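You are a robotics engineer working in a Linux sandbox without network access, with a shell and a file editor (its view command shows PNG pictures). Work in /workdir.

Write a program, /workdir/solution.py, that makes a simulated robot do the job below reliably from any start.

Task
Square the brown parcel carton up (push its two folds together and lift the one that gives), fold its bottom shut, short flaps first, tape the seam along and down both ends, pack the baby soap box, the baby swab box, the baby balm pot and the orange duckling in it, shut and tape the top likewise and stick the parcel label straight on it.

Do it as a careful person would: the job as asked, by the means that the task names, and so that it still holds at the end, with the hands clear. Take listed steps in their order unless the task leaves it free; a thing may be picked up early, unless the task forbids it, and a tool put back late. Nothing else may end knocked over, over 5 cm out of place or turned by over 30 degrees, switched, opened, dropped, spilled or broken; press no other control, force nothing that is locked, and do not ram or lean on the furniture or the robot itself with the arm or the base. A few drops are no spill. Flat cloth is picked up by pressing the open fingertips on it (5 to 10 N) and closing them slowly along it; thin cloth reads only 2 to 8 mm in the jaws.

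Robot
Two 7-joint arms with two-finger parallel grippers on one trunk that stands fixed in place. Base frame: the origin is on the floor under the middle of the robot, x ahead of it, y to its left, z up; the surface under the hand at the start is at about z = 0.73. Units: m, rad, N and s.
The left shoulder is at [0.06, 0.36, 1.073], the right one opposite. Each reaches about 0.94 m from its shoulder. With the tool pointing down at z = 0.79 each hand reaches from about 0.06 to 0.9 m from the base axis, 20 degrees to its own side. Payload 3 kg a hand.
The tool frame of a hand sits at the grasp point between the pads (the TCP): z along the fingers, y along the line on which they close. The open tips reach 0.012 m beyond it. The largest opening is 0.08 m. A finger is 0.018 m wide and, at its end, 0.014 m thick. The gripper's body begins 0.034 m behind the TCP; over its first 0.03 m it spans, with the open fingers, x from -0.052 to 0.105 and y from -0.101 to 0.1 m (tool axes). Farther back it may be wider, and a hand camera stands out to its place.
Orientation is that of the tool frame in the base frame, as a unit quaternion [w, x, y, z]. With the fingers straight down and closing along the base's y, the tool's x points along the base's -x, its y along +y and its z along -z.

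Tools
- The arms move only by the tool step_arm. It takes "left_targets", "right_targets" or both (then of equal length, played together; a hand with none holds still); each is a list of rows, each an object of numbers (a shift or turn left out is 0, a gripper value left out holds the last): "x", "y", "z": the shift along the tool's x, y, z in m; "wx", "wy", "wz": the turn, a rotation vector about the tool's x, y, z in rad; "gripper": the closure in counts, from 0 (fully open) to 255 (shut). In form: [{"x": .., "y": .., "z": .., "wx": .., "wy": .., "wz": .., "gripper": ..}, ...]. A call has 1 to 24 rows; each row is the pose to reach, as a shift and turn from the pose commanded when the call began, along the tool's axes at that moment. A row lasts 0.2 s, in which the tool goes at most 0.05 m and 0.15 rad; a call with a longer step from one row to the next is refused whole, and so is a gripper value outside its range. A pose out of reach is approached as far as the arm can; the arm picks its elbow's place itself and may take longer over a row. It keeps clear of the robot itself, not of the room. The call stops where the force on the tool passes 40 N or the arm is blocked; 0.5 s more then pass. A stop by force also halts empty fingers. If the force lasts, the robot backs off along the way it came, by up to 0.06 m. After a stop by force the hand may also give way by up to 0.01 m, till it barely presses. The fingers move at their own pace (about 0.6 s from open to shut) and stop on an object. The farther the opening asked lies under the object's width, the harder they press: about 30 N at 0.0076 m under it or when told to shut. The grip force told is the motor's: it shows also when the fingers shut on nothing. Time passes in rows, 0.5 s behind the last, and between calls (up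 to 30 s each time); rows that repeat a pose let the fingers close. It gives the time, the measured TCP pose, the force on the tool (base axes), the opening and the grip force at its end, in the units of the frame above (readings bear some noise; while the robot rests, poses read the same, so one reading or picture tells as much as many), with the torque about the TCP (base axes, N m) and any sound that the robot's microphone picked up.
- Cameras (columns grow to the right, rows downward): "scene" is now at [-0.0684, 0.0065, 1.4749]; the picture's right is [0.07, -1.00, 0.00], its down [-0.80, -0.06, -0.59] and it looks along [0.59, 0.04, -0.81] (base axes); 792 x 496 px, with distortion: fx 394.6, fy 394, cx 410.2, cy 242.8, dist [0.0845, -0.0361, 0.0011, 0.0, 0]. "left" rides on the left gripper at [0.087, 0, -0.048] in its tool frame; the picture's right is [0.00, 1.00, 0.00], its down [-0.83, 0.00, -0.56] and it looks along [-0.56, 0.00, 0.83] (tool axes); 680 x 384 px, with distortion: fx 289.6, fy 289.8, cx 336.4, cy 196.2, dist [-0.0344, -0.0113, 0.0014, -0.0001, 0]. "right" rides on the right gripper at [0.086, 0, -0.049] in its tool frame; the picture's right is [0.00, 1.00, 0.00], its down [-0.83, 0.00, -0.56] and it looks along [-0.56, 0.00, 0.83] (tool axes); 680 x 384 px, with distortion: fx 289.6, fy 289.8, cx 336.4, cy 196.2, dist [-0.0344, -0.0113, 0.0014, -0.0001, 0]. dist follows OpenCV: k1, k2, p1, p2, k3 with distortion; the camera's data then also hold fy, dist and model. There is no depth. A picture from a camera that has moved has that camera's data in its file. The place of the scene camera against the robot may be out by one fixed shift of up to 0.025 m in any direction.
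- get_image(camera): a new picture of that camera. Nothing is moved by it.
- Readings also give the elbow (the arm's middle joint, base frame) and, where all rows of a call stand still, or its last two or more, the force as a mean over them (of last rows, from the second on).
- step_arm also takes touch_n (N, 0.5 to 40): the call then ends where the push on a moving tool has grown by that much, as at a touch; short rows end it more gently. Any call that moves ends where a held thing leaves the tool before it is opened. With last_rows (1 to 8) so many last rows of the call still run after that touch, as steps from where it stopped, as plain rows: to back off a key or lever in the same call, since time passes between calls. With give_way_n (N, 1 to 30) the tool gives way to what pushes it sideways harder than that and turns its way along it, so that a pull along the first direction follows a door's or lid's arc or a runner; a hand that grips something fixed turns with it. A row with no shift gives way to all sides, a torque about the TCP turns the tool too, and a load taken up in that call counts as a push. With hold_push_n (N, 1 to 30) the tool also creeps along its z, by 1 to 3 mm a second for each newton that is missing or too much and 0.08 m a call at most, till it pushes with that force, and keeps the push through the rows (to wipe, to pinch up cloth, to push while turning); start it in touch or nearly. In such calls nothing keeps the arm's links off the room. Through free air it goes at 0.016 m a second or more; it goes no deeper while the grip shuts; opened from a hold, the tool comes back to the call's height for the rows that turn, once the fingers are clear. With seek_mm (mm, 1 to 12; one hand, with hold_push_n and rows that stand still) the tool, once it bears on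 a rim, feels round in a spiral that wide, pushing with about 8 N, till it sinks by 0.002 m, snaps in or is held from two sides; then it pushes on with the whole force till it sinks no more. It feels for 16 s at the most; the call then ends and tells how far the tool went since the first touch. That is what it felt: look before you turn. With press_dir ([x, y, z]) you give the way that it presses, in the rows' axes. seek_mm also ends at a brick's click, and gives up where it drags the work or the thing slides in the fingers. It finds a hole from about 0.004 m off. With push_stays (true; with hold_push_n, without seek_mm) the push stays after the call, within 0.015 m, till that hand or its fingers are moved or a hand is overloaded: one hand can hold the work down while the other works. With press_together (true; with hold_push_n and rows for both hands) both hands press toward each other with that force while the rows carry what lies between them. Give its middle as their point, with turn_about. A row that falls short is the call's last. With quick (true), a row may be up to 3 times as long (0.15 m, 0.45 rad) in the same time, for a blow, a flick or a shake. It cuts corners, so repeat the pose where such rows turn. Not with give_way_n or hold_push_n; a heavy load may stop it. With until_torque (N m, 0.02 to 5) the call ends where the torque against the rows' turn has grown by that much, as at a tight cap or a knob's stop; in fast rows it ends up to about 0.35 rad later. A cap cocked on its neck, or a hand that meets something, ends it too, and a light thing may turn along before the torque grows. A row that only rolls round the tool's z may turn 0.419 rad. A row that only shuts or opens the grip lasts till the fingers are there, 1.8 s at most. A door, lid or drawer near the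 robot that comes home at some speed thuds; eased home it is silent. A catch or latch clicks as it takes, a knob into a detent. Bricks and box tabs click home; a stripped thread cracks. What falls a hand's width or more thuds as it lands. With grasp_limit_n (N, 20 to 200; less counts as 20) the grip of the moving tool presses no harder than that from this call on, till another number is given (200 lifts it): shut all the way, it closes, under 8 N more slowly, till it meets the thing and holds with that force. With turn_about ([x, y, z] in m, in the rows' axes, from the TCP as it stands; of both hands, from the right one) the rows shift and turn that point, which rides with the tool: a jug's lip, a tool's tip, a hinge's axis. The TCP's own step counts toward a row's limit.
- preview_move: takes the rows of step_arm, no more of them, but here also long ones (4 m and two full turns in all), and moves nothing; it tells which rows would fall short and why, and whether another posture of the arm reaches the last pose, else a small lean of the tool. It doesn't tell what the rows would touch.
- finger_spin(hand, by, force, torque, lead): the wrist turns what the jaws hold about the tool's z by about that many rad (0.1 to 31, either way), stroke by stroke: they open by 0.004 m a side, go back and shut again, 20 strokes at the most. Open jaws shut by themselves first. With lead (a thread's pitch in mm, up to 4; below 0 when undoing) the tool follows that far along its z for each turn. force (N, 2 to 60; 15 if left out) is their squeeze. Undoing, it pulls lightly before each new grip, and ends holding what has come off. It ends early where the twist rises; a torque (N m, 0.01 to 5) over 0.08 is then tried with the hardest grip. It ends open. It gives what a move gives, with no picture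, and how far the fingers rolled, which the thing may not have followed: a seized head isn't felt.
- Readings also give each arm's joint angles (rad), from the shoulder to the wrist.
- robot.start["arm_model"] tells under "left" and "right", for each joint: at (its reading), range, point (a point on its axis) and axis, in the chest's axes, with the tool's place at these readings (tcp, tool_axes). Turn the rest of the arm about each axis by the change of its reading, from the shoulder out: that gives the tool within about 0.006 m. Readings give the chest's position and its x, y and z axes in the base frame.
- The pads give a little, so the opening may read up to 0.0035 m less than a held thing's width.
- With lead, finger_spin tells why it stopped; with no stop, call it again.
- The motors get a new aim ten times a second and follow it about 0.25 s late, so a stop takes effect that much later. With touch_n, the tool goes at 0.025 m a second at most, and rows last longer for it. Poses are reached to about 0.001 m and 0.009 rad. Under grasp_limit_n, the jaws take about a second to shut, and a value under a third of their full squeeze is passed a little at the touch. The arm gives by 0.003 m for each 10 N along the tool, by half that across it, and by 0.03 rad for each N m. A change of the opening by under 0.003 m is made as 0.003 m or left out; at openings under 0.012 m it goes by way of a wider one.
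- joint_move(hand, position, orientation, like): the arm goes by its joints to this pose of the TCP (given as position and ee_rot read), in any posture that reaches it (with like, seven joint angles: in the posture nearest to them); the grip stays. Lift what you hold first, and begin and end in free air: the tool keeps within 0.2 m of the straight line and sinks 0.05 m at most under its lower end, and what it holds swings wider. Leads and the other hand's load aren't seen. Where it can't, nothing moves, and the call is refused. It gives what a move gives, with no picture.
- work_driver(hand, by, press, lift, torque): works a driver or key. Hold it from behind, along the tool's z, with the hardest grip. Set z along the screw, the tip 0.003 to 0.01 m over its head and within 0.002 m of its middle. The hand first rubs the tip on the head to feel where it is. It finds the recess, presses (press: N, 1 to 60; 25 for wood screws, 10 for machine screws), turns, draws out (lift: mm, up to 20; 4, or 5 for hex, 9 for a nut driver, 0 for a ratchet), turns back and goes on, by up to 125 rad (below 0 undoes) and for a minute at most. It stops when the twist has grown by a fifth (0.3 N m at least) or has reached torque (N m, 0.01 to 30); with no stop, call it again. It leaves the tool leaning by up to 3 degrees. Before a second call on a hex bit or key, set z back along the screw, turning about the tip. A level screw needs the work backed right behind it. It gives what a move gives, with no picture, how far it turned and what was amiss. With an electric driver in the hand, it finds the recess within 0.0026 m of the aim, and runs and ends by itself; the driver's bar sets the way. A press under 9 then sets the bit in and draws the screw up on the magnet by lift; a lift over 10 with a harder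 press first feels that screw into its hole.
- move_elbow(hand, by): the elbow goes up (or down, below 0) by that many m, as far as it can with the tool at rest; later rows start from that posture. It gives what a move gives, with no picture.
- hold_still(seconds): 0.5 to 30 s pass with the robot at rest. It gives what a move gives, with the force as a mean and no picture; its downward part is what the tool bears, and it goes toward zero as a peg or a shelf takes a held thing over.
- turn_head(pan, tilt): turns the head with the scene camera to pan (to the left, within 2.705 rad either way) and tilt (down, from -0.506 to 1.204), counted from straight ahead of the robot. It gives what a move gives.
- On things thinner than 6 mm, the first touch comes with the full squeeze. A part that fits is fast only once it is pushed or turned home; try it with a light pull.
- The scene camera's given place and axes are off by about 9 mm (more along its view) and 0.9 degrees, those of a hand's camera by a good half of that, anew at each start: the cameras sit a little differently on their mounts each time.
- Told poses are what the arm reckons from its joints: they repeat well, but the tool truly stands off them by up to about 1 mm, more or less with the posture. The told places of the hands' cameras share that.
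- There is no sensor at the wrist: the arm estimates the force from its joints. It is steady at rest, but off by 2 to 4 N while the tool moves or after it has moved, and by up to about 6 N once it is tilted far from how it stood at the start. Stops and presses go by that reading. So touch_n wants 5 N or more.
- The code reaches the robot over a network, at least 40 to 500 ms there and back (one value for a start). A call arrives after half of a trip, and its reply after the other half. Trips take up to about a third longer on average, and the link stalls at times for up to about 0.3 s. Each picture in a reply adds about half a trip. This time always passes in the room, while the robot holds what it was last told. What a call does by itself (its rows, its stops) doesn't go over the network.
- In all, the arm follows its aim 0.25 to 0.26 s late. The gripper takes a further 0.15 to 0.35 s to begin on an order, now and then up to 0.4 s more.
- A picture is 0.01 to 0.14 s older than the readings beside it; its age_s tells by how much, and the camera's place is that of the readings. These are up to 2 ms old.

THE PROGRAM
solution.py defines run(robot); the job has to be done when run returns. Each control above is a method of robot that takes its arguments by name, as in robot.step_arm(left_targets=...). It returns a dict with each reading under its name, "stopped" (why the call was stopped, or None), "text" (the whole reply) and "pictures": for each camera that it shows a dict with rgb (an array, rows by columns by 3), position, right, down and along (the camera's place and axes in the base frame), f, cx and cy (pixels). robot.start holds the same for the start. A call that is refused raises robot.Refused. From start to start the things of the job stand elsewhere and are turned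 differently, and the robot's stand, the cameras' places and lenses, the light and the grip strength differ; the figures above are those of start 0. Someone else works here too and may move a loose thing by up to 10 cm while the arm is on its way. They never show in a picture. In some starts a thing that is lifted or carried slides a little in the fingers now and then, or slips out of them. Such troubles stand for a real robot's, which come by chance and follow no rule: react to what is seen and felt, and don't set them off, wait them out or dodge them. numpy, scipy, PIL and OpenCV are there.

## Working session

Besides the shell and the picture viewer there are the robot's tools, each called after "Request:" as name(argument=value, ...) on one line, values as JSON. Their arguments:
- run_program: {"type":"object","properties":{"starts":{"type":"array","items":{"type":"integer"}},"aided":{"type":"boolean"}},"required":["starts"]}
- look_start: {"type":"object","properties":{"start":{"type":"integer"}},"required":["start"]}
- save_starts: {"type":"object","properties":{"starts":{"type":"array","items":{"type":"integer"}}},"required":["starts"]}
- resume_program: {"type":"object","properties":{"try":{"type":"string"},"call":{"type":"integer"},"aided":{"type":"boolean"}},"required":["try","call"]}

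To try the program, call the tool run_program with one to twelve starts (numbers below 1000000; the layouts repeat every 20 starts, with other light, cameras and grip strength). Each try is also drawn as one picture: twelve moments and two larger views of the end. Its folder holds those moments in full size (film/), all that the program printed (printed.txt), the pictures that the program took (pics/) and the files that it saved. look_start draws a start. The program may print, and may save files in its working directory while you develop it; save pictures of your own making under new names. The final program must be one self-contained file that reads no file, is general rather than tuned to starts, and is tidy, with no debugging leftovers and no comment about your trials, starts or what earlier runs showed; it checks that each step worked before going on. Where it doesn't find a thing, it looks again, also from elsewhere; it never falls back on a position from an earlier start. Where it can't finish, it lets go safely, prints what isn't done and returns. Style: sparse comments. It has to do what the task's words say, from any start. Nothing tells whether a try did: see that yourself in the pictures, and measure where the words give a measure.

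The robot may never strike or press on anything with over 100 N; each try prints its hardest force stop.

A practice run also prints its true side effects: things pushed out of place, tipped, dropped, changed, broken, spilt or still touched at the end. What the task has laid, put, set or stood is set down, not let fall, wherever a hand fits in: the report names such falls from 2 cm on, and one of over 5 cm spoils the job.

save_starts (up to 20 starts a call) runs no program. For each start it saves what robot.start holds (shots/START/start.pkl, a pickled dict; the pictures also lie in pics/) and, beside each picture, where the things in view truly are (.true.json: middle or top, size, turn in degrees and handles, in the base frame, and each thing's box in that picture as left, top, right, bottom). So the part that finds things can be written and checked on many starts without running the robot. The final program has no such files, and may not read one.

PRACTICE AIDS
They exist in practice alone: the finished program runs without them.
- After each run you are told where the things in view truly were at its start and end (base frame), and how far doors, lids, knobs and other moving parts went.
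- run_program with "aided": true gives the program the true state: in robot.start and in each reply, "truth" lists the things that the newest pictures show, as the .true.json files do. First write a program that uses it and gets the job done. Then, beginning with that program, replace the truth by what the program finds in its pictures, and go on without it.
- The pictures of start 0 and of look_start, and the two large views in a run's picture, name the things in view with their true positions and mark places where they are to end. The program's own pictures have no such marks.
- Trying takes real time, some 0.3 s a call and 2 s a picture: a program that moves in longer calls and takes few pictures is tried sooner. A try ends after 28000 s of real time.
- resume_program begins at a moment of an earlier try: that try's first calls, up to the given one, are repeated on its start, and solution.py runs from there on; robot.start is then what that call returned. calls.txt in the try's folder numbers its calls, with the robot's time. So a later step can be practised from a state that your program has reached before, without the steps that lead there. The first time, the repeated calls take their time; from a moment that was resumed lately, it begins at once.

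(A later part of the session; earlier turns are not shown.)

View /tmp/fin.png

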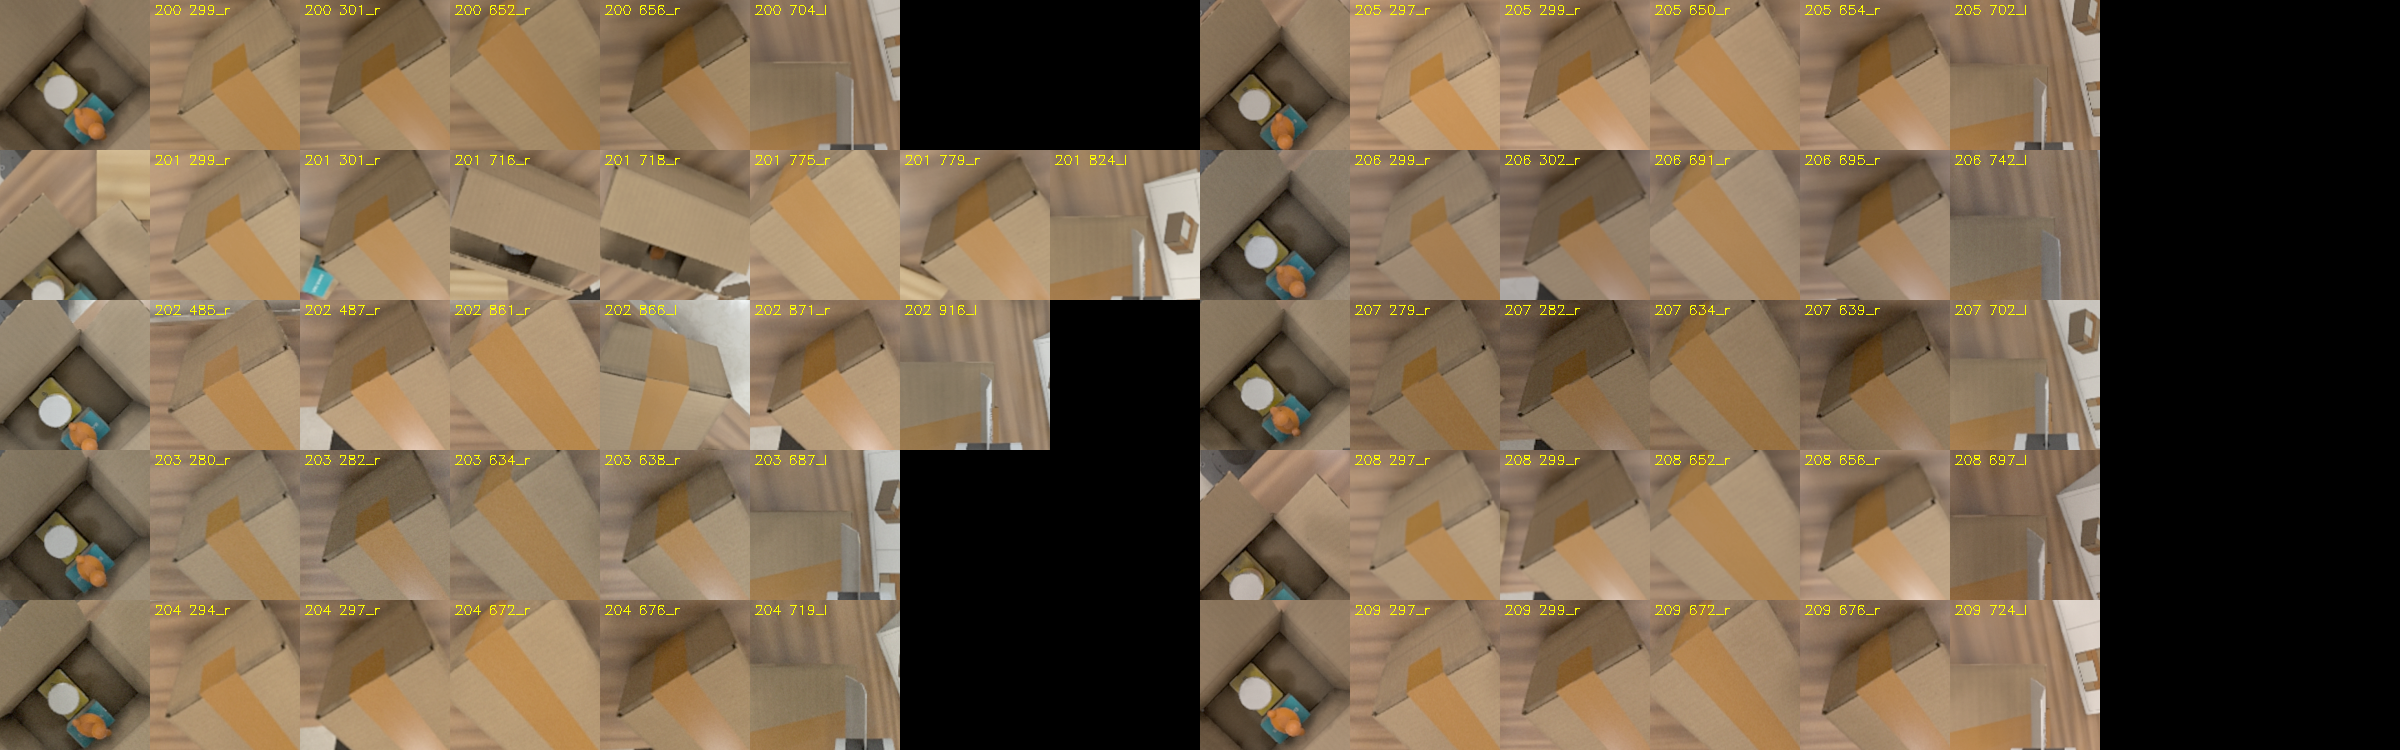

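Request:
run_program(starts=[210,211,212,213,214,215,216,217,218,219])

```text
start 210: the program ran to its end; ended at 1388 s after 692 calls; force stops 0; side effects: none; picture: runs/108_start210/film.png
truly, at the start (base frame, m): brown parcel carton middle [0.549, -0.197, 0.732], turned 11.0 degrees; baby soap box middle [0.57, 0.155, 0.754], turned -72.0 degrees; brown parcel carton inside top [0.559, -0.245, 0.808], turned 11.0 degrees; baby swab box middle [0.534, 0.021, 0.759], turned -62.0 degrees; baby balm pot middle [0.49, 0.119, 0.758], turned -156.0 degrees; orange duckling middle [0.614, 0.057, 0.761], turned 134.0 degrees; parcel label middle [0.734, 0.09, 0.805], turned -88.0 degrees; brown parcel carton left bottom flap middle [0.537, -0.291, 0.738], turned to 0.0 degrees (shut 90.0, open 0.0); brown parcel carton front bottom flap middle [0.568, -0.289, 0.732], turned to 0.0 degrees (shut 90.0, open 0.0); gift board middle [0.554, 0.087, 0.734], turned -156.0 degrees; brown parcel carton left wall middle [0.52, -0.203, 0.738], turned to 2.0 degrees (shut 90.0, open 0.0); label feeder middle [0.76, 0.091, 0.767], turned -88.0 degrees; brown parcel carton left top flap middle [0.502, -0.115, 0.738], turned to 0.0 degrees (shut 90.0, open 0.0); brown parcel carton back bottom flap middle [0.715, -0.259, 0.741], turned to 0.0 degrees (shut 90.0, open 0.0); brown parcel carton front top flap middle [0.53, -0.105, 0.732], turned to 0.0 degrees (shut 90.0, open 0.0); brown parcel carton back wall middle [0.696, -0.167, 0.741], turned to 178.0 degrees (shut 90.0, open 0.0)
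truly, at the end (base frame, m): brown parcel carton middle [0.457, -0.271, 0.787], turned 165.0 degrees; parcel label middle [0.487, -0.169, 0.845], turned -106.0 degrees; blue tape gun middle [0.635, -0.568, 0.759], turned 15.0 degrees
truly, parts that move: brown parcel carton left bottom flap turns from 90 (shut) to 0 (open) degrees: 0 at the start, 0 to 113 on the way, 89.7 at the end; brown parcel carton front bottom flap turns from 90 (shut) to 0 (open) degrees: 0 at the start, -0.6 to 90.3 on the way, 90 at the end; brown parcel carton left wall turns from 90 (shut) to 0 (open) degrees: 2 at the start, 2 to 135 on the way, 89.6 at the end; brown parcel carton left top flap turns from 90 (shut) to 0 (open) degrees: 0 at the start, -80.6 to 111.7 on the way, 89.9 at the end; brown parcel carton back bottom flap turns from 90 (shut) to 0 (open) degrees: 0 at the start, -24.8 to 90.3 on the way, 90 at the end; brown parcel carton front top flap turns from 90 (shut) to 0 (open) degrees: 0 at the start, -79.8 to 90.3 on the way, 90.2 at the end; brown parcel carton back wall turns from 90 (shut) to 0 (open) degrees: 178 at the start, 45 to 178 on the way, 90.4 at the end; brown parcel carton back top flap turns from 90 (shut) to 0 (open) degrees: 0 at the start, -79.9 to 90.3 on the way, 90.2 at the end
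The parcel is packed, taped and labelled.

start 211: the program ran to its end; ended at 1938 s after 805 calls; force stops 0; side effects: none; picture: runs/108_start211/film.png
truly, at the start (base frame, m): baby soap box middle [0.389, 0.242, 0.754], turned -36.0 degrees; brown parcel carton inside top [0.442, -0.311, 0.808], turned 48.0 degrees; baby swab box middle [0.439, 0.113, 0.759], turned -26.0 degrees; baby balm pot middle [0.346, 0.166, 0.758], turned -120.0 degrees; orange duckling middle [0.482, 0.189, 0.761], turned 170.0 degrees; parcel label middle [0.624, 0.174, 0.805], turned -110.0 degrees; label feeder middle [0.649, 0.165, 0.767], turned -110.0 degrees; brown parcel carton left bottom flap middle [0.452, -0.36, 0.738], turned to 0.0 degrees (shut 90.0, open 0.0); brown parcel carton front bottom flap middle [0.475, -0.34, 0.732], turned to 0.0 degrees (shut 90.0, open 0.0); brown parcel carton back bottom flap middle [0.576, -0.229, 0.741], turned to 0.0 degrees (shut 90.0, open 0.0); brown parcel carton left wall middle [0.385, -0.3, 0.738], turned to 2.0 degrees (shut 90.0, open 0.0); brown parcel carton back wall middle [0.506, -0.166, 0.741], turned to 178.0 degrees (shut 90.0, open 0.0); brown parcel carton right wall middle [0.526, -0.144, 0.734], turned to 2.0 degrees (shut 90.0, open 0.0); blue tape gun middle [0.461, -0.536, 0.759], turned -3.0 degrees; brown parcel carton left top flap middle [0.319, -0.24, 0.738], turned to 0.0 degrees (shut 90.0, open 0.0); gift board middle [0.416, 0.178, 0.734], turned -120.0 degrees
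truly, at the end (base frame, m): brown parcel carton middle [0.44, -0.23, 0.787], turned 165.0 degrees; parcel label middle [0.472, -0.127, 0.845], turned -105.0 degrees; blue tape gun middle [0.461, -0.536, 0.759], turned -3.0 degrees
truly, parts that move: brown parcel carton left bottom flap turns from 90 (shut) to 0 (open) degrees: 0 at the start, 0 to 113.9 on the way, 89.7 at the end; brown parcel carton front bottom flap turns from 90 (shut) to 0 (open) degrees: 0 at the start, -0.2 to 90.3 on the way, 90 at the end; brown parcel carton back bottom flap turns from 90 (shut) to 0 (open) degrees: 0 at the start, -13.8 to 90.3 on the way, 90 at the end; brown parcel carton left wall turns from 90 (shut) to 0 (open) degrees: 2 at the start, 2 to 135 on the way, 89.7 at the end; brown parcel carton back wall turns from 90 (shut) to 0 (open) degrees: 178 at the start, 45 to 178 on the way, 90.3 at the end; brown parcel carton right wall turns from 90 (shut) to 0 (open) degrees: 2 at the start, 2 to 90.1 on the way, 89.7 at the end; brown parcel carton left top flap turns from 90 (shut) to 0 (open) degrees: 0 at the start, -80.6 to 111.7 on the way, 89.7 at the end; brown parcel carton front top flap turns from 90 (shut) to 0 (open) degrees: 0 at the start, -79.7 to 90.3 on the way, 89.8 at the end
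While trying to tape the top: stopped in row 5 (right hand): the held thing left the tool; the commanded pose is now the measured one
The parcel is packed, taped and labelled.

start 212: the program ran to its end; ended at 2453 s after 1177 calls; force stops 0; side effects: none; picture: runs/108_start212/film.png
truly, at the start (base frame, m): brown parcel carton middle [0.473, -0.128, 0.732], turned 40.0 degrees; baby soap box middle [0.451, 0.334, 0.754], turned -73.0 degrees; brown parcel carton inside top [0.505, -0.166, 0.808], turned 40.0 degrees; baby swab box middle [0.411, 0.202, 0.759], turned -63.0 degrees; baby balm pot middle [0.37, 0.301, 0.758], turned -157.0 degrees; orange duckling middle [0.492, 0.236, 0.761], turned 133.0 degrees; parcel label middle [0.708, 0.15, 0.805], turned -100.0 degrees; brown parcel carton left bottom flap middle [0.508, -0.216, 0.738], turned to 0.0 degrees (shut 90.0, open 0.0); brown parcel carton front bottom flap middle [0.533, -0.2, 0.732], turned to 0.0 degrees (shut 90.0, open 0.0); brown parcel carton left wall middle [0.45, -0.148, 0.738], turned to 2.0 degrees (shut 90.0, open 0.0); brown parcel carton back bottom flap middle [0.648, -0.103, 0.741], turned to 0.0 degrees (shut 90.0, open 0.0); gift board middle [0.432, 0.267, 0.734], turned -157.0 degrees; brown parcel carton back wall middle [0.587, -0.031, 0.741], turned to 178.0 degrees (shut 90.0, open 0.0); brown parcel carton back top flap middle [0.527, 0.04, 0.741], turned to 0.0 degrees (shut 90.0, open 0.0); brown parcel carton left top flap middle [0.392, -0.079, 0.738], turned to 0.0 degrees (shut 90.0, open 0.0); brown parcel carton front top flap middle [0.412, -0.056, 0.732], turned to 0.0 degrees (shut 90.0, open 0.0)
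truly, at the end (base frame, m): 
truly, parts that move: brown parcel carton left bottom flap turns from 90 (shut) to 0 (open) degrees: 0 at the start, 0 to 112.1 on the way, 89.7 at the end; brown parcel carton front bottom flap turns from 90 (shut) to 0 (open) degrees: 0 at the start, -0.1 to 90.3 on the way, 90 at the end; brown parcel carton left wall turns from 90 (shut) to 0 (open) degrees: 2 at the start, 2 to 135 on the way, 89.6 at the end; brown parcel carton back bottom flap turns from 90 (shut) to 0 (open) degrees: 0 at the start, -17.6 to 90.3 on the way, 90 at the end; brown parcel carton back wall turns from 90 (shut) to 0 (open) degrees: 178 at the start, 45 to 178 on the way, 90.4 at the end; brown parcel carton back top flap turns from 90 (shut) to 0 (open) degrees: 0 at the start, -79.3 to 90.3 on the way, 89.4 at the end; brown parcel carton left top flap turns from 90 (shut) to 0 (open) degrees: 0 at the start, -80.1 to 111 on the way, 89.7 at the end; brown parcel carton front top flap turns from 90 (shut) to 0 (open) degrees: 0 at the start, -79.5 to 90.3 on the way, 89.4 at the end
While trying to pack the baby soap box: the baby soap box has been moved
While trying to stick the label on: the parcel label is not to be found
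While trying to stick the label on: the parcel label is not to be found
While trying to stick the label on: the parcel label has been moved
Not done: stick the label on; put the tape gun back

start 213: the program ran to its end; ended at 1634 s after 671 calls; force stops 1, the hardest at 40 N; side effects: none; picture: runs/108_start213/film.png
truly, at the start (base frame, m): brown parcel carton middle [0.405, -0.237, 0.732], turned 31.0 degrees; baby soap box middle [0.452, 0.322, 0.754], turned -102.0 degrees; brown parcel carton inside top [0.431, -0.28, 0.808], turned 31.0 degrees; baby swab box middle [0.354, 0.225, 0.759], turned -92.0 degrees; baby balm pot middle [0.364, 0.331, 0.758], turned 174.0 degrees; orange duckling middle [0.441, 0.216, 0.761], turned 104.0 degrees; parcel label middle [0.588, 0.157, 0.805], turned -108.0 degrees; label feeder middle [0.613, 0.149, 0.767], turned -108.0 degrees; gift board middle [0.404, 0.272, 0.734], turned 174.0 degrees; brown parcel carton back bottom flap middle [0.582, -0.242, 0.741], turned to 0.0 degrees (shut 90.0, open 0.0); brown parcel carton back wall middle [0.534, -0.161, 0.741], turned to 178.0 degrees (shut 90.0, open 0.0); brown parcel carton front bottom flap middle [0.453, -0.318, 0.732], turned to 0.0 degrees (shut 90.0, open 0.0); brown parcel carton left bottom flap middle [0.425, -0.33, 0.738], turned to 0.0 degrees (shut 90.0, open 0.0); brown parcel carton left wall middle [0.379, -0.253, 0.738], turned to 2.0 degrees (shut 90.0, open 0.0); brown parcel carton back top flap middle [0.486, -0.08, 0.741], turned to 0.0 degrees (shut 90.0, open 0.0); brown parcel carton right top flap middle [0.514, -0.068, 0.734], turned to -0.0 degrees (shut 90.0, open 0.0)
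truly, at the end (base frame, m): brown parcel carton middle [0.443, -0.231, 0.787], turned 165.0 degrees; parcel label middle [0.474, -0.13, 0.845], turned -105.0 degrees; blue tape gun middle [0.42, -0.467, 0.759], turned -12.0 degrees; gift board middle [0.404, 0.272, 0.734], turned 174.0 degrees
truly, parts that move: brown parcel carton back bottom flap turns from 90 (shut) to 0 (open) degrees: 0 at the start, -25.4 to 90.3 on the way, 90 at the end; brown parcel carton back wall turns from 90 (shut) to 0 (open) degrees: 178 at the start, 45 to 178 on the way, 90.3 at the end; brown parcel carton front bottom flap turns from 90 (shut) to 0 (open) degrees: 0 at the start, -0.1 to 90.3 on the way, 90 at the end; brown parcel carton left bottom flap turns from 90 (shut) to 0 (open) degrees: 0 at the start, 0 to 114.1 on the way, 89.7 at the end; brown parcel carton left wall turns from 90 (shut) to 0 (open) degrees: 2 at the start, 2 to 135 on the way, 89.7 at the end; brown parcel carton back top flap turns from 90 (shut) to 0 (open) degrees: 0 at the start, -80.4 to 90.3 on the way, 90.2 at the end; brown parcel carton right top flap turns from 90 (shut) to 0 (open) degrees: -0 at the start, -81.2 to 113.9 on the way, 89.9 at the end; brown parcel carton left top flap turns from 90 (shut) to 0 (open) degrees: 0 at the start, -80.1 to 112.2 on the way, 89.9 at the end
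The parcel is packed, taped and labelled.

start 214: the program ran to its end; ended at 1608 s after 744 calls; force stops 0; side effects: none; picture: runs/108_start214/film.png
truly, at the start (base frame, m): brown parcel carton middle [0.563, -0.013, 0.732], turned 9.0 degrees; baby soap box middle [0.516, 0.205, 0.754], turned 130.0 degrees; brown parcel carton inside top [0.571, -0.062, 0.808], turned 9.0 degrees; baby swab box middle [0.5, 0.343, 0.759], turned 140.0 degrees; baby balm pot middle [0.577, 0.269, 0.758], turned 46.0 degrees; orange duckling middle [0.439, 0.28, 0.761], turned -24.0 degrees; parcel label middle [0.734, 0.281, 0.805], turned -68.0 degrees; gift board middle [0.506, 0.275, 0.734], turned 46.0 degrees; brown parcel carton left bottom flap middle [0.548, -0.107, 0.738], turned to 0.0 degrees (shut 90.0, open 0.0); brown parcel carton front bottom flap middle [0.578, -0.106, 0.732], turned to 0.0 degrees (shut 90.0, open 0.0); brown parcel carton left wall middle [0.533, -0.018, 0.738], turned to 2.0 degrees (shut 90.0, open 0.0); brown parcel carton back bottom flap middle [0.726, -0.081, 0.741], turned to 0.0 degrees (shut 90.0, open 0.0); label feeder middle [0.758, 0.291, 0.767], turned -68.0 degrees; brown parcel carton back wall middle [0.711, 0.011, 0.741], turned to 178.0 degrees (shut 90.0, open 0.0); brown parcel carton front top flap middle [0.547, 0.079, 0.732], turned to 0.0 degrees (shut 90.0, open 0.0); brown parcel carton left top flap middle [0.518, 0.07, 0.738], turned to 0.0 degrees (shut 90.0, open 0.0)
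truly, at the end (base frame, m): brown parcel carton middle [0.445, -0.232, 0.787], turned 165.0 degrees; parcel label middle [0.474, -0.13, 0.845], turned -106.0 degrees
truly, parts that move: brown parcel carton left bottom flap turns from 90 (shut) to 0 (open) degrees: 0 at the start, 0 to 111.4 on the way, 89.7 at the end; brown parcel carton front bottom flap turns from 90 (shut) to 0 (open) degrees: 0 at the start, -0.2 to 90.3 on the way, 90 at the end; brown parcel carton left wall turns from 90 (shut) to 0 (open) degrees: 2 at the start, 2 to 135 on the way, 89.3 at the end; brown parcel carton back bottom flap turns from 90 (shut) to 0 (open) degrees: 0 at the start, -24 to 90.3 on the way, 90 at the end; brown parcel carton back wall turns from 90 (shut) to 0 (open) degrees: 178 at the start, 45 to 178 on the way, 90.7 at the end; brown parcel carton front top flap turns from 90 (shut) to 0 (open) degrees: 0 at the start, -78.2 to 90.3 on the way, 90.1 at the end; brown parcel carton left top flap turns from 90 (shut) to 0 (open) degrees: 0 at the start, -80.2 to 110.9 on the way, 89.9 at the end; brown parcel carton back top flap turns from 90 (shut) to 0 (open) degrees: 0 at the start, -79.7 to 90.3 on the way, 90.2 at the end
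While trying to pack the baby soap box: stopped in row 4 (left hand): the held thing left the tool; the commanded pose is now the measured one
While trying to tape the top: stopped in row 5 (right hand): the held thing left the tool; the commanded pose is now the measured one
The parcel is packed, taped and labelled.

start 215: the program ran to its end; ended at 1456 s after 682 calls; force stops 0; side effects: none; picture: runs/108_start215/film.png
truly, at the start (base frame, m): brown parcel carton middle [0.494, -0.199, 0.732], turned -15.0 degrees; baby soap box middle [0.432, 0.116, 0.754], turned 23.0 degrees; brown parcel carton inside top [0.481, -0.247, 0.808], turned -15.0 degrees; baby swab box middle [0.568, 0.09, 0.759], turned 33.0 degrees; baby balm pot middle [0.474, 0.039, 0.758], turned -61.0 degrees; orange duckling middle [0.525, 0.167, 0.761], turned -131.0 degrees; parcel label middle [0.747, 0.16, 0.805], turned -65.0 degrees; brown parcel carton back bottom flap middle [0.614, -0.329, 0.741], turned to 0.0 degrees (shut 90.0, open 0.0); blue tape gun middle [0.565, -0.462, 0.759], turned -15.0 degrees; brown parcel carton back wall middle [0.639, -0.239, 0.741], turned to 178.0 degrees (shut 90.0, open 0.0); brown parcel carton front bottom flap middle [0.469, -0.29, 0.732], turned to 0.0 degrees (shut 90.0, open 0.0); brown parcel carton left bottom flap middle [0.441, -0.278, 0.738], turned to 0.0 degrees (shut 90.0, open 0.0); gift board middle [0.501, 0.105, 0.734], turned -61.0 degrees; brown parcel carton back top flap middle [0.664, -0.148, 0.741], turned to 0.0 degrees (shut 90.0, open 0.0); brown parcel carton left wall middle [0.465, -0.191, 0.738], turned to 2.0 degrees (shut 90.0, open 0.0); parcel leaflet middle [0.899,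 -0.261, 0.863], turned -83.0 degrees
truly, at the end (base frame, m): brown parcel carton middle [0.446, -0.256, 0.787], turned 165.0 degrees; parcel label middle [0.474, -0.154, 0.845], turned -106.0 degrees; blue tape gun middle [0.565, -0.463, 0.759], turned -16.0 degrees
truly, parts that move: brown parcel carton back bottom flap turns from 90 (shut) to 0 (open) degrees: 0 at the start, -13.4 to 90.3 on the way, 90 at the end; brown parcel carton back wall turns from 90 (shut) to 0 (open) degrees: 178 at the start, 45 to 178 on the way, 90.3 at the end; brown parcel carton front bottom flap turns from 90 (shut) to 0 (open) degrees: 0 at the start, -0.2 to 90.3 on the way, 90 at the end; brown parcel carton left bottom flap turns from 90 (shut) to 0 (open) degrees: 0 at the start, 0 to 112.6 on the way, 89.7 at the end; brown parcel carton back top flap turns from 90 (shut) to 0 (open) degrees: 0 at the start, -80 to 90.3 on the way, 90.2 at the end; brown parcel carton left wall turns from 90 (shut) to 0 (open) degrees: 2 at the start, 2 to 135 on the way, 89.7 at the end; brown parcel carton left top flap turns from 90 (shut) to 0 (open) degrees: 0 at the start, -80.2 to 111 on the way, 89.9 at the end; brown parcel carton front top flap turns from 90 (shut) to 0 (open) degrees: 0 at the start, -78.9 to 90.3 on the way, 90.1 at the end
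While trying to lay the tape gun aside: stopped in row 6 (right hand): the held thing left the tool; the commanded pose is now the measured one
The parcel is packed, taped and labelled.

start 216: the program ran to its end; ended at 1562 s after 681 calls; force stops 0; side effects: none; picture: runs/108_start216/film.png
truly, at the start (base frame, m): brown parcel carton middle [0.476, -0.196, 0.732], turned -10.0 degrees; baby soap box middle [0.514, 0.284, 0.754], turned -81.0 degrees; brown parcel carton inside top [0.467, -0.244, 0.808], turned -10.0 degrees; baby swab box middle [0.457, 0.157, 0.759], turned -71.0 degrees; baby balm pot middle [0.43, 0.261, 0.758], turned -165.0 degrees; orange duckling middle [0.542, 0.18, 0.761], turned 125.0 degrees; parcel label middle [0.686, 0.091, 0.805], turned -96.0 degrees; gift board middle [0.487, 0.219, 0.734], turned -165.0 degrees; brown parcel carton left wall middle [0.446, -0.19, 0.738], turned to 2.0 degrees (shut 90.0, open 0.0); brown parcel carton left bottom flap middle [0.43, -0.279, 0.738], turned to 0.0 degrees (shut 90.0, open 0.0); brown parcel carton front bottom flap middle [0.459, -0.288, 0.732], turned to 0.0 degrees (shut 90.0, open 0.0); brown parcel carton back wall middle [0.623, -0.223, 0.741], turned to 178.0 degrees (shut 90.0, open 0.0); label feeder middle [0.712, 0.089, 0.767], turned -96.0 degrees; brown parcel carton back bottom flap middle [0.607, -0.315, 0.741], turned to 0.0 degrees (shut 90.0, open 0.0); brown parcel carton left top flap middle [0.463, -0.102, 0.738], turned to 0.0 degrees (shut 90.0, open 0.0); brown parcel carton front top flap middle [0.493, -0.103, 0.732], turned to 0.0 degrees (shut 90.0, open 0.0)
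truly, at the end (base frame, m): brown parcel carton middle [0.442, -0.231, 0.787], turned 165.0 degrees; parcel label middle [0.474, -0.129, 0.845], turned -105.0 degrees; blue tape gun middle [0.513, -0.492, 0.759], turned 3.0 degrees
truly, parts that move: brown parcel carton left wall turns from 90 (shut) to 0 (open) degrees: 2 at the start, 2 to 135 on the way, 89.6 at the end; brown parcel carton left bottom flap turns from 90 (shut) to 0 (open) degrees: 0 at the start, 0 to 113.4 on the way, 89.7 at the end; brown parcel carton front bottom flap turns from 90 (shut) to 0 (open) degrees: 0 at the start, 0 to 90.3 on the way, 90 at the end; brown parcel carton back wall turns from 90 (shut) to 0 (open) degrees: 178 at the start, 45 to 178 on the way, 90.4 at the end; brown parcel carton back bottom flap turns from 90 (shut) to 0 (open) degrees: 0 at the start, -25 to 90.3 on the way, 90 at the end; brown parcel carton left top flap turns from 90 (shut) to 0 (open) degrees: 0 at the start, -80.2 to 112 on the way, 89.9 at the end; brown parcel carton front top flap turns from 90 (shut) to 0 (open) degrees: 0 at the start, -79.8 to 90.3 on the way, 90.1 at the end; brown parcel carton back top flap turns from 90 (shut) to 0 (open) degrees: 0 at the start, -79.7 to 90.3 on the way, 90.2 at the end
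The parcel is packed, taped and labelled.

start 217: the program ran to its end; ended at 2661 s after 1226 calls; force stops 0; side effects: none; picture: runs/108_start217/film.png
truly, at the start (base frame, m): brown parcel carton middle [0.496, -0.028, 0.732], turned -39.0 degrees; baby soap box middle [0.393, 0.289, 0.754], turned -1.0 degrees; brown parcel carton inside top [0.465, -0.066, 0.808], turned -39.0 degrees; baby swab box middle [0.506, 0.209, 0.759], turned 9.0 degrees; baby balm pot middle [0.4, 0.201, 0.758], turned -85.0 degrees; orange duckling middle [0.499, 0.297, 0.761], turned -155.0 degrees; parcel label middle [0.715, 0.323, 0.805], turned -54.0 degrees; brown parcel carton back bottom flap middle [0.554, -0.195, 0.741], turned to 0.0 degrees (shut 90.0, open 0.0); brown parcel carton back wall middle [0.613, -0.121, 0.741], turned to 178.0 degrees (shut 90.0, open 0.0); brown parcel carton front bottom flap middle [0.437, -0.101, 0.732], turned to 0.0 degrees (shut 90.0, open 0.0); brown parcel carton left bottom flap middle [0.416, -0.079, 0.738], turned to 0.0 degrees (shut 90.0, open 0.0); gift board middle [0.451, 0.25, 0.734], turned -85.0 degrees; brown parcel carton left wall middle [0.473, -0.009, 0.738], turned to 2.0 degrees (shut 90.0, open 0.0); label feeder middle [0.735, 0.339, 0.767], turned -54.0 degrees; brown parcel carton back top flap middle [0.672, -0.048, 0.741], turned to 0.0 degrees (shut 90.0, open 0.0); brown parcel carton front top flap middle [0.555, 0.046, 0.732], turned to 0.0 degrees (shut 90.0, open 0.0)
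truly, at the end (base frame, m): brown parcel carton middle [0.442, -0.215, 0.787], turned 165.0 degrees; parcel label middle [0.472, -0.111, 0.847], turned -106.0 degrees
truly, parts that move: brown parcel carton back bottom flap turns from 90 (shut) to 0 (open) degrees: 0 at the start, -12.8 to 90.3 on the way, 90 at the end; brown parcel carton back wall turns from 90 (shut) to 0 (open) degrees: 178 at the start, 45 to 178 on the way, 90.3 at the end; brown parcel carton front bottom flap turns from 90 (shut) to 0 (open) degrees: 0 at the start, -0.5 to 90.3 on the way, 90 at the end; brown parcel carton left bottom flap turns from 90 (shut) to 0 (open) degrees: 0 at the start, 0 to 113.5 on the way, 89.7 at the end; brown parcel carton left wall turns from 90 (shut) to 0 (open) degrees: 2 at the start, 2 to 135 on the way, 89.7 at the end; brown parcel carton back top flap turns from 90 (shut) to 0 (open) degrees: 0 at the start, -80.3 to 90.3 on the way, 90 at the end; brown parcel carton front top flap turns from 90 (shut) to 0 (open) degrees: 0 at the start, -79.9 to 90.3 on the way, 89.9 at the end; brown parcel carton left top flap turns from 90 (shut) to 0 (open) degrees: 0 at the start, -80.3 to 112.6 on the way, 89.7 at the end
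While trying to pack the baby soap box: the baby soap box has been moved
While trying to tape the top: stopped in row 1 (right hand): the held thing left the tool; the commanded pose is now the measured one
The parcel is packed, taped and labelled.

start 218: the program ran to its end; ended at 1378 s after 670 calls; force stops 0; side effects: none; picture: runs/108_start218/film.png
truly, at the start (base frame, m): brown parcel carton middle [0.43, -0.16, 0.732], turned -18.0 degrees; baby soap box middle [0.495, 0.124, 0.754], turned -175.0 degrees; brown parcel carton inside top [0.415, -0.207, 0.808], turned -18.0 degrees; baby swab box middle [0.373, 0.189, 0.759], turned -165.0 degrees; baby balm pot middle [0.478, 0.21, 0.758], turned 101.0 degrees; orange duckling middle [0.39, 0.103, 0.761], turned 31.0 degrees; parcel label middle [0.631, 0.279, 0.805], turned -118.0 degrees; brown parcel carton back bottom flap middle [0.543, -0.296, 0.741], turned to 0.0 degrees (shut 90.0, open 0.0); brown parcel carton front bottom flap middle [0.401, -0.249, 0.732], turned to 0.0 degrees (shut 90.0, open 0.0); brown parcel carton left bottom flap middle [0.374, -0.236, 0.738], turned to 0.0 degrees (shut 90.0, open 0.0); blue tape gun middle [0.455, -0.414, 0.759], turned -7.0 degrees; brown parcel carton back wall middle [0.573, -0.207, 0.741], turned to 178.0 degrees (shut 90.0, open 0.0); brown parcel carton left wall middle [0.402, -0.151, 0.738], turned to 2.0 degrees (shut 90.0, open 0.0); brown parcel carton back top flap middle [0.602, -0.118, 0.741], turned to 0.0 degrees (shut 90.0, open 0.0); brown parcel carton front top flap middle [0.459, -0.071, 0.732], turned to 0.0 degrees (shut 90.0, open 0.0); brown parcel carton left top flap middle [0.43, -0.065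, 0.738], turned to 0.0 degrees (shut 90.0, open 0.0)
truly, at the end (base frame, m): brown parcel carton middle [0.447, -0.232, 0.787], turned 165.0 degrees; parcel label middle [0.475, -0.129, 0.845], turned -105.0 degrees; blue tape gun middle [0.454, -0.415, 0.759], turned -6.0 degrees
truly, parts that move: brown parcel carton back bottom flap turns from 90 (shut) to 0 (open) degrees: 0 at the start, -23.8 to 90.3 on the way, 90 at the end; brown parcel carton front bottom flap turns from 90 (shut) to 0 (open) degrees: 0 at the start, -0.3 to 90.3 on the way, 90 at the end; brown parcel carton left bottom flap turns from 90 (shut) to 0 (open) degrees: 0 at the start, 0 to 112.6 on the way, 89.7 at the end; brown parcel carton back wall turns from 90 (shut) to 0 (open) degrees: 178 at the start, 45 to 178 on the way, 90.4 at the end; brown parcel carton left wall turns from 90 (shut) to 0 (open) degrees: 2 at the start, 2 to 135 on the way, 89.6 at the end; brown parcel carton back top flap turns from 90 (shut) to 0 (open) degrees: 0 at the start, -80.2 to 90.3 on the way, 89.9 at the end; brown parcel carton front top flap turns from 90 (shut) to 0 (open) degrees: 0 at the start, -79.1 to 90.3 on the way, 89.8 at the end; brown parcel carton left top flap turns from 90 (shut) to 0 (open) degrees: 0 at the start, -80.2 to 110.6 on the way, 89.7 at the end
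The parcel is packed, taped and labelled.

start 219: the program ran to its end; ended at 1449 s after 682 calls; force stops 0; side effects: none; picture: runs/108_start219/film.png
truly, at the start (base frame, m): brown parcel carton middle [0.496, -0.112, 0.732], turned 0.0 degrees; baby soap box middle [0.394, 0.339, 0.754], turned 5.0 degrees; brown parcel carton inside top [0.496, -0.162, 0.808], turned 0.0 degrees; baby swab box middle [0.516, 0.272, 0.759], turned 15.0 degrees; baby balm pot middle [0.411, 0.252, 0.758], turned -79.0 degrees; orange duckling middle [0.5, 0.359, 0.761], turned -149.0 degrees; parcel label middle [0.673, 0.147, 0.805], turned -67.0 degrees; brown parcel carton back bottom flap middle [0.646, -0.206, 0.741], turned to 0.0 degrees (shut 90.0, open 0.0); brown parcel carton back wall middle [0.645, -0.112, 0.741], turned to 178.0 degrees (shut 90.0, open 0.0); brown parcel carton front bottom flap middle [0.496, -0.206, 0.732], turned to 0.0 degrees (shut 90.0, open 0.0); brown parcel carton left bottom flap middle [0.466, -0.202, 0.738], turned to 0.0 degrees (shut 90.0, open 0.0); gift board middle [0.457, 0.307, 0.734], turned -79.0 degrees; blue tape gun middle [0.467, -0.401, 0.759], turned -7.0 degrees; label feeder middle [0.696, 0.158, 0.767], turned -67.0 degrees; brown parcel carton left wall middle [0.465, -0.112, 0.738], turned to 2.0 degrees (shut 90.0, open 0.0); brown parcel carton back top flap middle [0.645, -0.018, 0.741], turned to 0.0 degrees (shut 90.0, open 0.0)
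truly, at the end (base frame, m): brown parcel carton middle [0.441, -0.231, 0.787], turned 165.0 degrees; parcel label middle [0.472, -0.128, 0.845], turned -105.0 degrees; blue tape gun middle [0.467, -0.401, 0.759], turned -6.0 degrees; gift board middle [0.457, 0.307, 0.734], turned -79.0 degrees
truly, parts that move: brown parcel carton back bottom flap turns from 90 (shut) to 0 (open) degrees: 0 at the start, -24.8 to 90.3 on the way, 90 at the end; brown parcel carton back wall turns from 90 (shut) to 0 (open) degrees: 178 at the start, 45 to 178 on the way, 90.2 at the end; brown parcel carton front bottom flap turns from 90 (shut) to 0 (open) degrees: 0 at the start, -0.8 to 90.3 on the way, 90 at the end; brown parcel carton left bottom flap turns from 90 (shut) to 0 (open) degrees: 0 at the start, 0 to 114.1 on the way, 89.7 at the end; brown parcel carton left wall turns from 90 (shut) to 0 (open) degrees: 2 at the start, 2 to 135 on the way, 89.8 at the end; brown parcel carton back top flap turns from 90 (shut) to 0 (open) degrees: 0 at the start, -80.1 to 90.3 on the way, 90 at the end; brown parcel carton front top flap turns from 90 (shut) to 0 (open) degrees: 0 at the start, -80 to 90.3 on the way, 89.9 at the end; brown parcel carton left top flap turns from 90 (shut) to 0 (open) degrees: 0 at the start, -80.7 to 112 on the way, 89.7 at the end
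The parcel is packed, taped and labelled.
```

```bash
cd /workdir && cmp solution.py old/final_107.py && ls runs | tail -11 | tr '\n' ' '; cat runs/108_start212/printed.txt; awk 'NR>640' runs/108_start212/calls.txt | awk '{printf "%s:%s:%s ", $1, $2, substr($4,1,2)}' | cut -c1-2500
```

```text
107_start209 108_start210 108_start211 108_start212 108_start213 108_start214 108_start215 108_start216 108_start217 108_start218 108_start219 While trying to pack the baby soap box: the baby soap box has been moved
While trying to stick the label on: the parcel label is not to be found
While trying to stick the label on: the parcel label is not to be found
While trying to stick the label on: the parcel label has been moved
Not done: stick the label on; put the tape gun back
641:1342.0:st 642:1347.8:jo 643:1348.6:st 644:1348.7:ge 645:1349.9:st 646:1353.6:jo 647:1357.1:jo 648:1358.3:st 649:1358.4:ge 650:1359.4:st 651:1362.0:jo 652:1363.7:st 653:1363.8:ge 654:1365.6:st 655:1366.8:st 656:1368.2:st 657:1369.6:st 658:1370.8:st 659:1372.0:st 660:1373.4:st 661:1378.0:st 662:1379.3:st 663:1382.7:st 664:1382.8:ge 665:1387.9:st 666:1391.8:jo 667:1393.3:st 668:1396.3:st 669:1398.5:st 670:1400.2:st 671:1405.6:st 672:1407.8:st 673:1410.2:st 674:1413.7:jo 675:1419.1:st 676:1424.5:st 677:1426.5:st 678:1428.3:st 679:1431.6:jo 680:1434.5:jo 681:1435.8:st 682:1435.9:ge 683:1436.8:st 684:1442.6:jo 685:1443.4:st 686:1443.5:ge 687:1449.0:jo 688:1451.2:jo 689:1452.7:st 690:1452.8:ge 691:1453.0:ge 692:1454.7:st 693:1456.3:st 694:1461.9:st 695:1463.3:st 696:1465.5:st 697:1467.1:st 698:1469.2:jo 699:1470.9:st 700:1472.8:jo 701:1473.6:st 702:1473.7:ge 703:1474.6:st 704:1480.4:jo 705:1481.2:st 706:1481.3:ge 707:1482.7:st 708:1486.3:jo 709:1489.3:jo 710:1490.5:st 711:1490.6:ge 712:1492.0:st 713:1492.8:jo 714:1494.0:st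 715:1494.1:ge 716:1495.4:st 717:1496.9:jo 718:1497.0:ge 719:1499.9:jo 720:1500.0:ge 721:1503.4:jo 722:1503.5:ge 723:1506.5:jo 724:1506.6:ge 725:1511.2:jo 726:1512.4:st 727:1512.5:ge 728:1513.9:st 729:1514.7:jo 730:1515.9:st 731:1516.0:ge 732:1517.2:ho 733:1518.8:st 734:1521.7:jo 735:1524.6:jo 736:1525.4:st 737:1525.5:ge 738:1526.4:st 739:1532.2:jo 740:1533.0:st 741:1533.1:ge 742:1534.5:st 743:1538.1:jo 744:1541.0:jo 745:1542.2:st 746:1542.3:ge 747:1543.6:st 748:1544.4:jo 749:1545.7:st 750:1545.8:ge 751:1547.1:st 752:1548.4:jo 753:1548.5:ge 754:1551.5:jo 755:1551.5:ge 756:1555.0:jo 757:1555.0:ge 758:1558.2:jo 759:1558.3:ge 760:1562.9:jo 761:1564.1:st 762:1564.2:ge 763:1565.6:st 764:1566.4:jo 765:1567.6:st 766:1567.7:ge 767:1568.9:ho 768:1570.5:st 769:1573.3:jo 770:1576.2:jo 771:1577.0:st 772:1577.2:ge 773:1578.0:st 774:1583.8:jo 775:1584.6:st 776:1584.7:ge 777:1586.0:st 778:1589.7:jo 779:1592.6:jo 780:1593.8:st 781:1593.9:ge 782:1595.3:st 783:1596.1:jo 784:1597.3:st 785:1597.4:ge 786:1598.8:st 787:1600.1:jo 788:1600.2:ge 789:1603.1:jo 790:1603.2:ge 791:1606.6:jo 792:1606.7:ge 793:1609.7:jo 794:1609.8:ge 795:1614.5:jo 796:1615.7:st 797:1615.8:ge 798:1616.8:st 799:1618.7:jo 800:1621.0:st 801:1621.1:ge 802:1622.4:ho 803:1625.8:st 804:1628.9:jo 805:1631.8:jo 806:1632.6:st 807:1632.7:ge 808:1633.6:st 809:1639.4:jo 810:1640.2:st 811:1640.3:ge 812:1641.5:st 813:1645.2:jo 814:1648.4:jo 815:1650.2:st 816:1650.2:ge 817:1651.2:st 818:1653.2:jo 819:1654
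```

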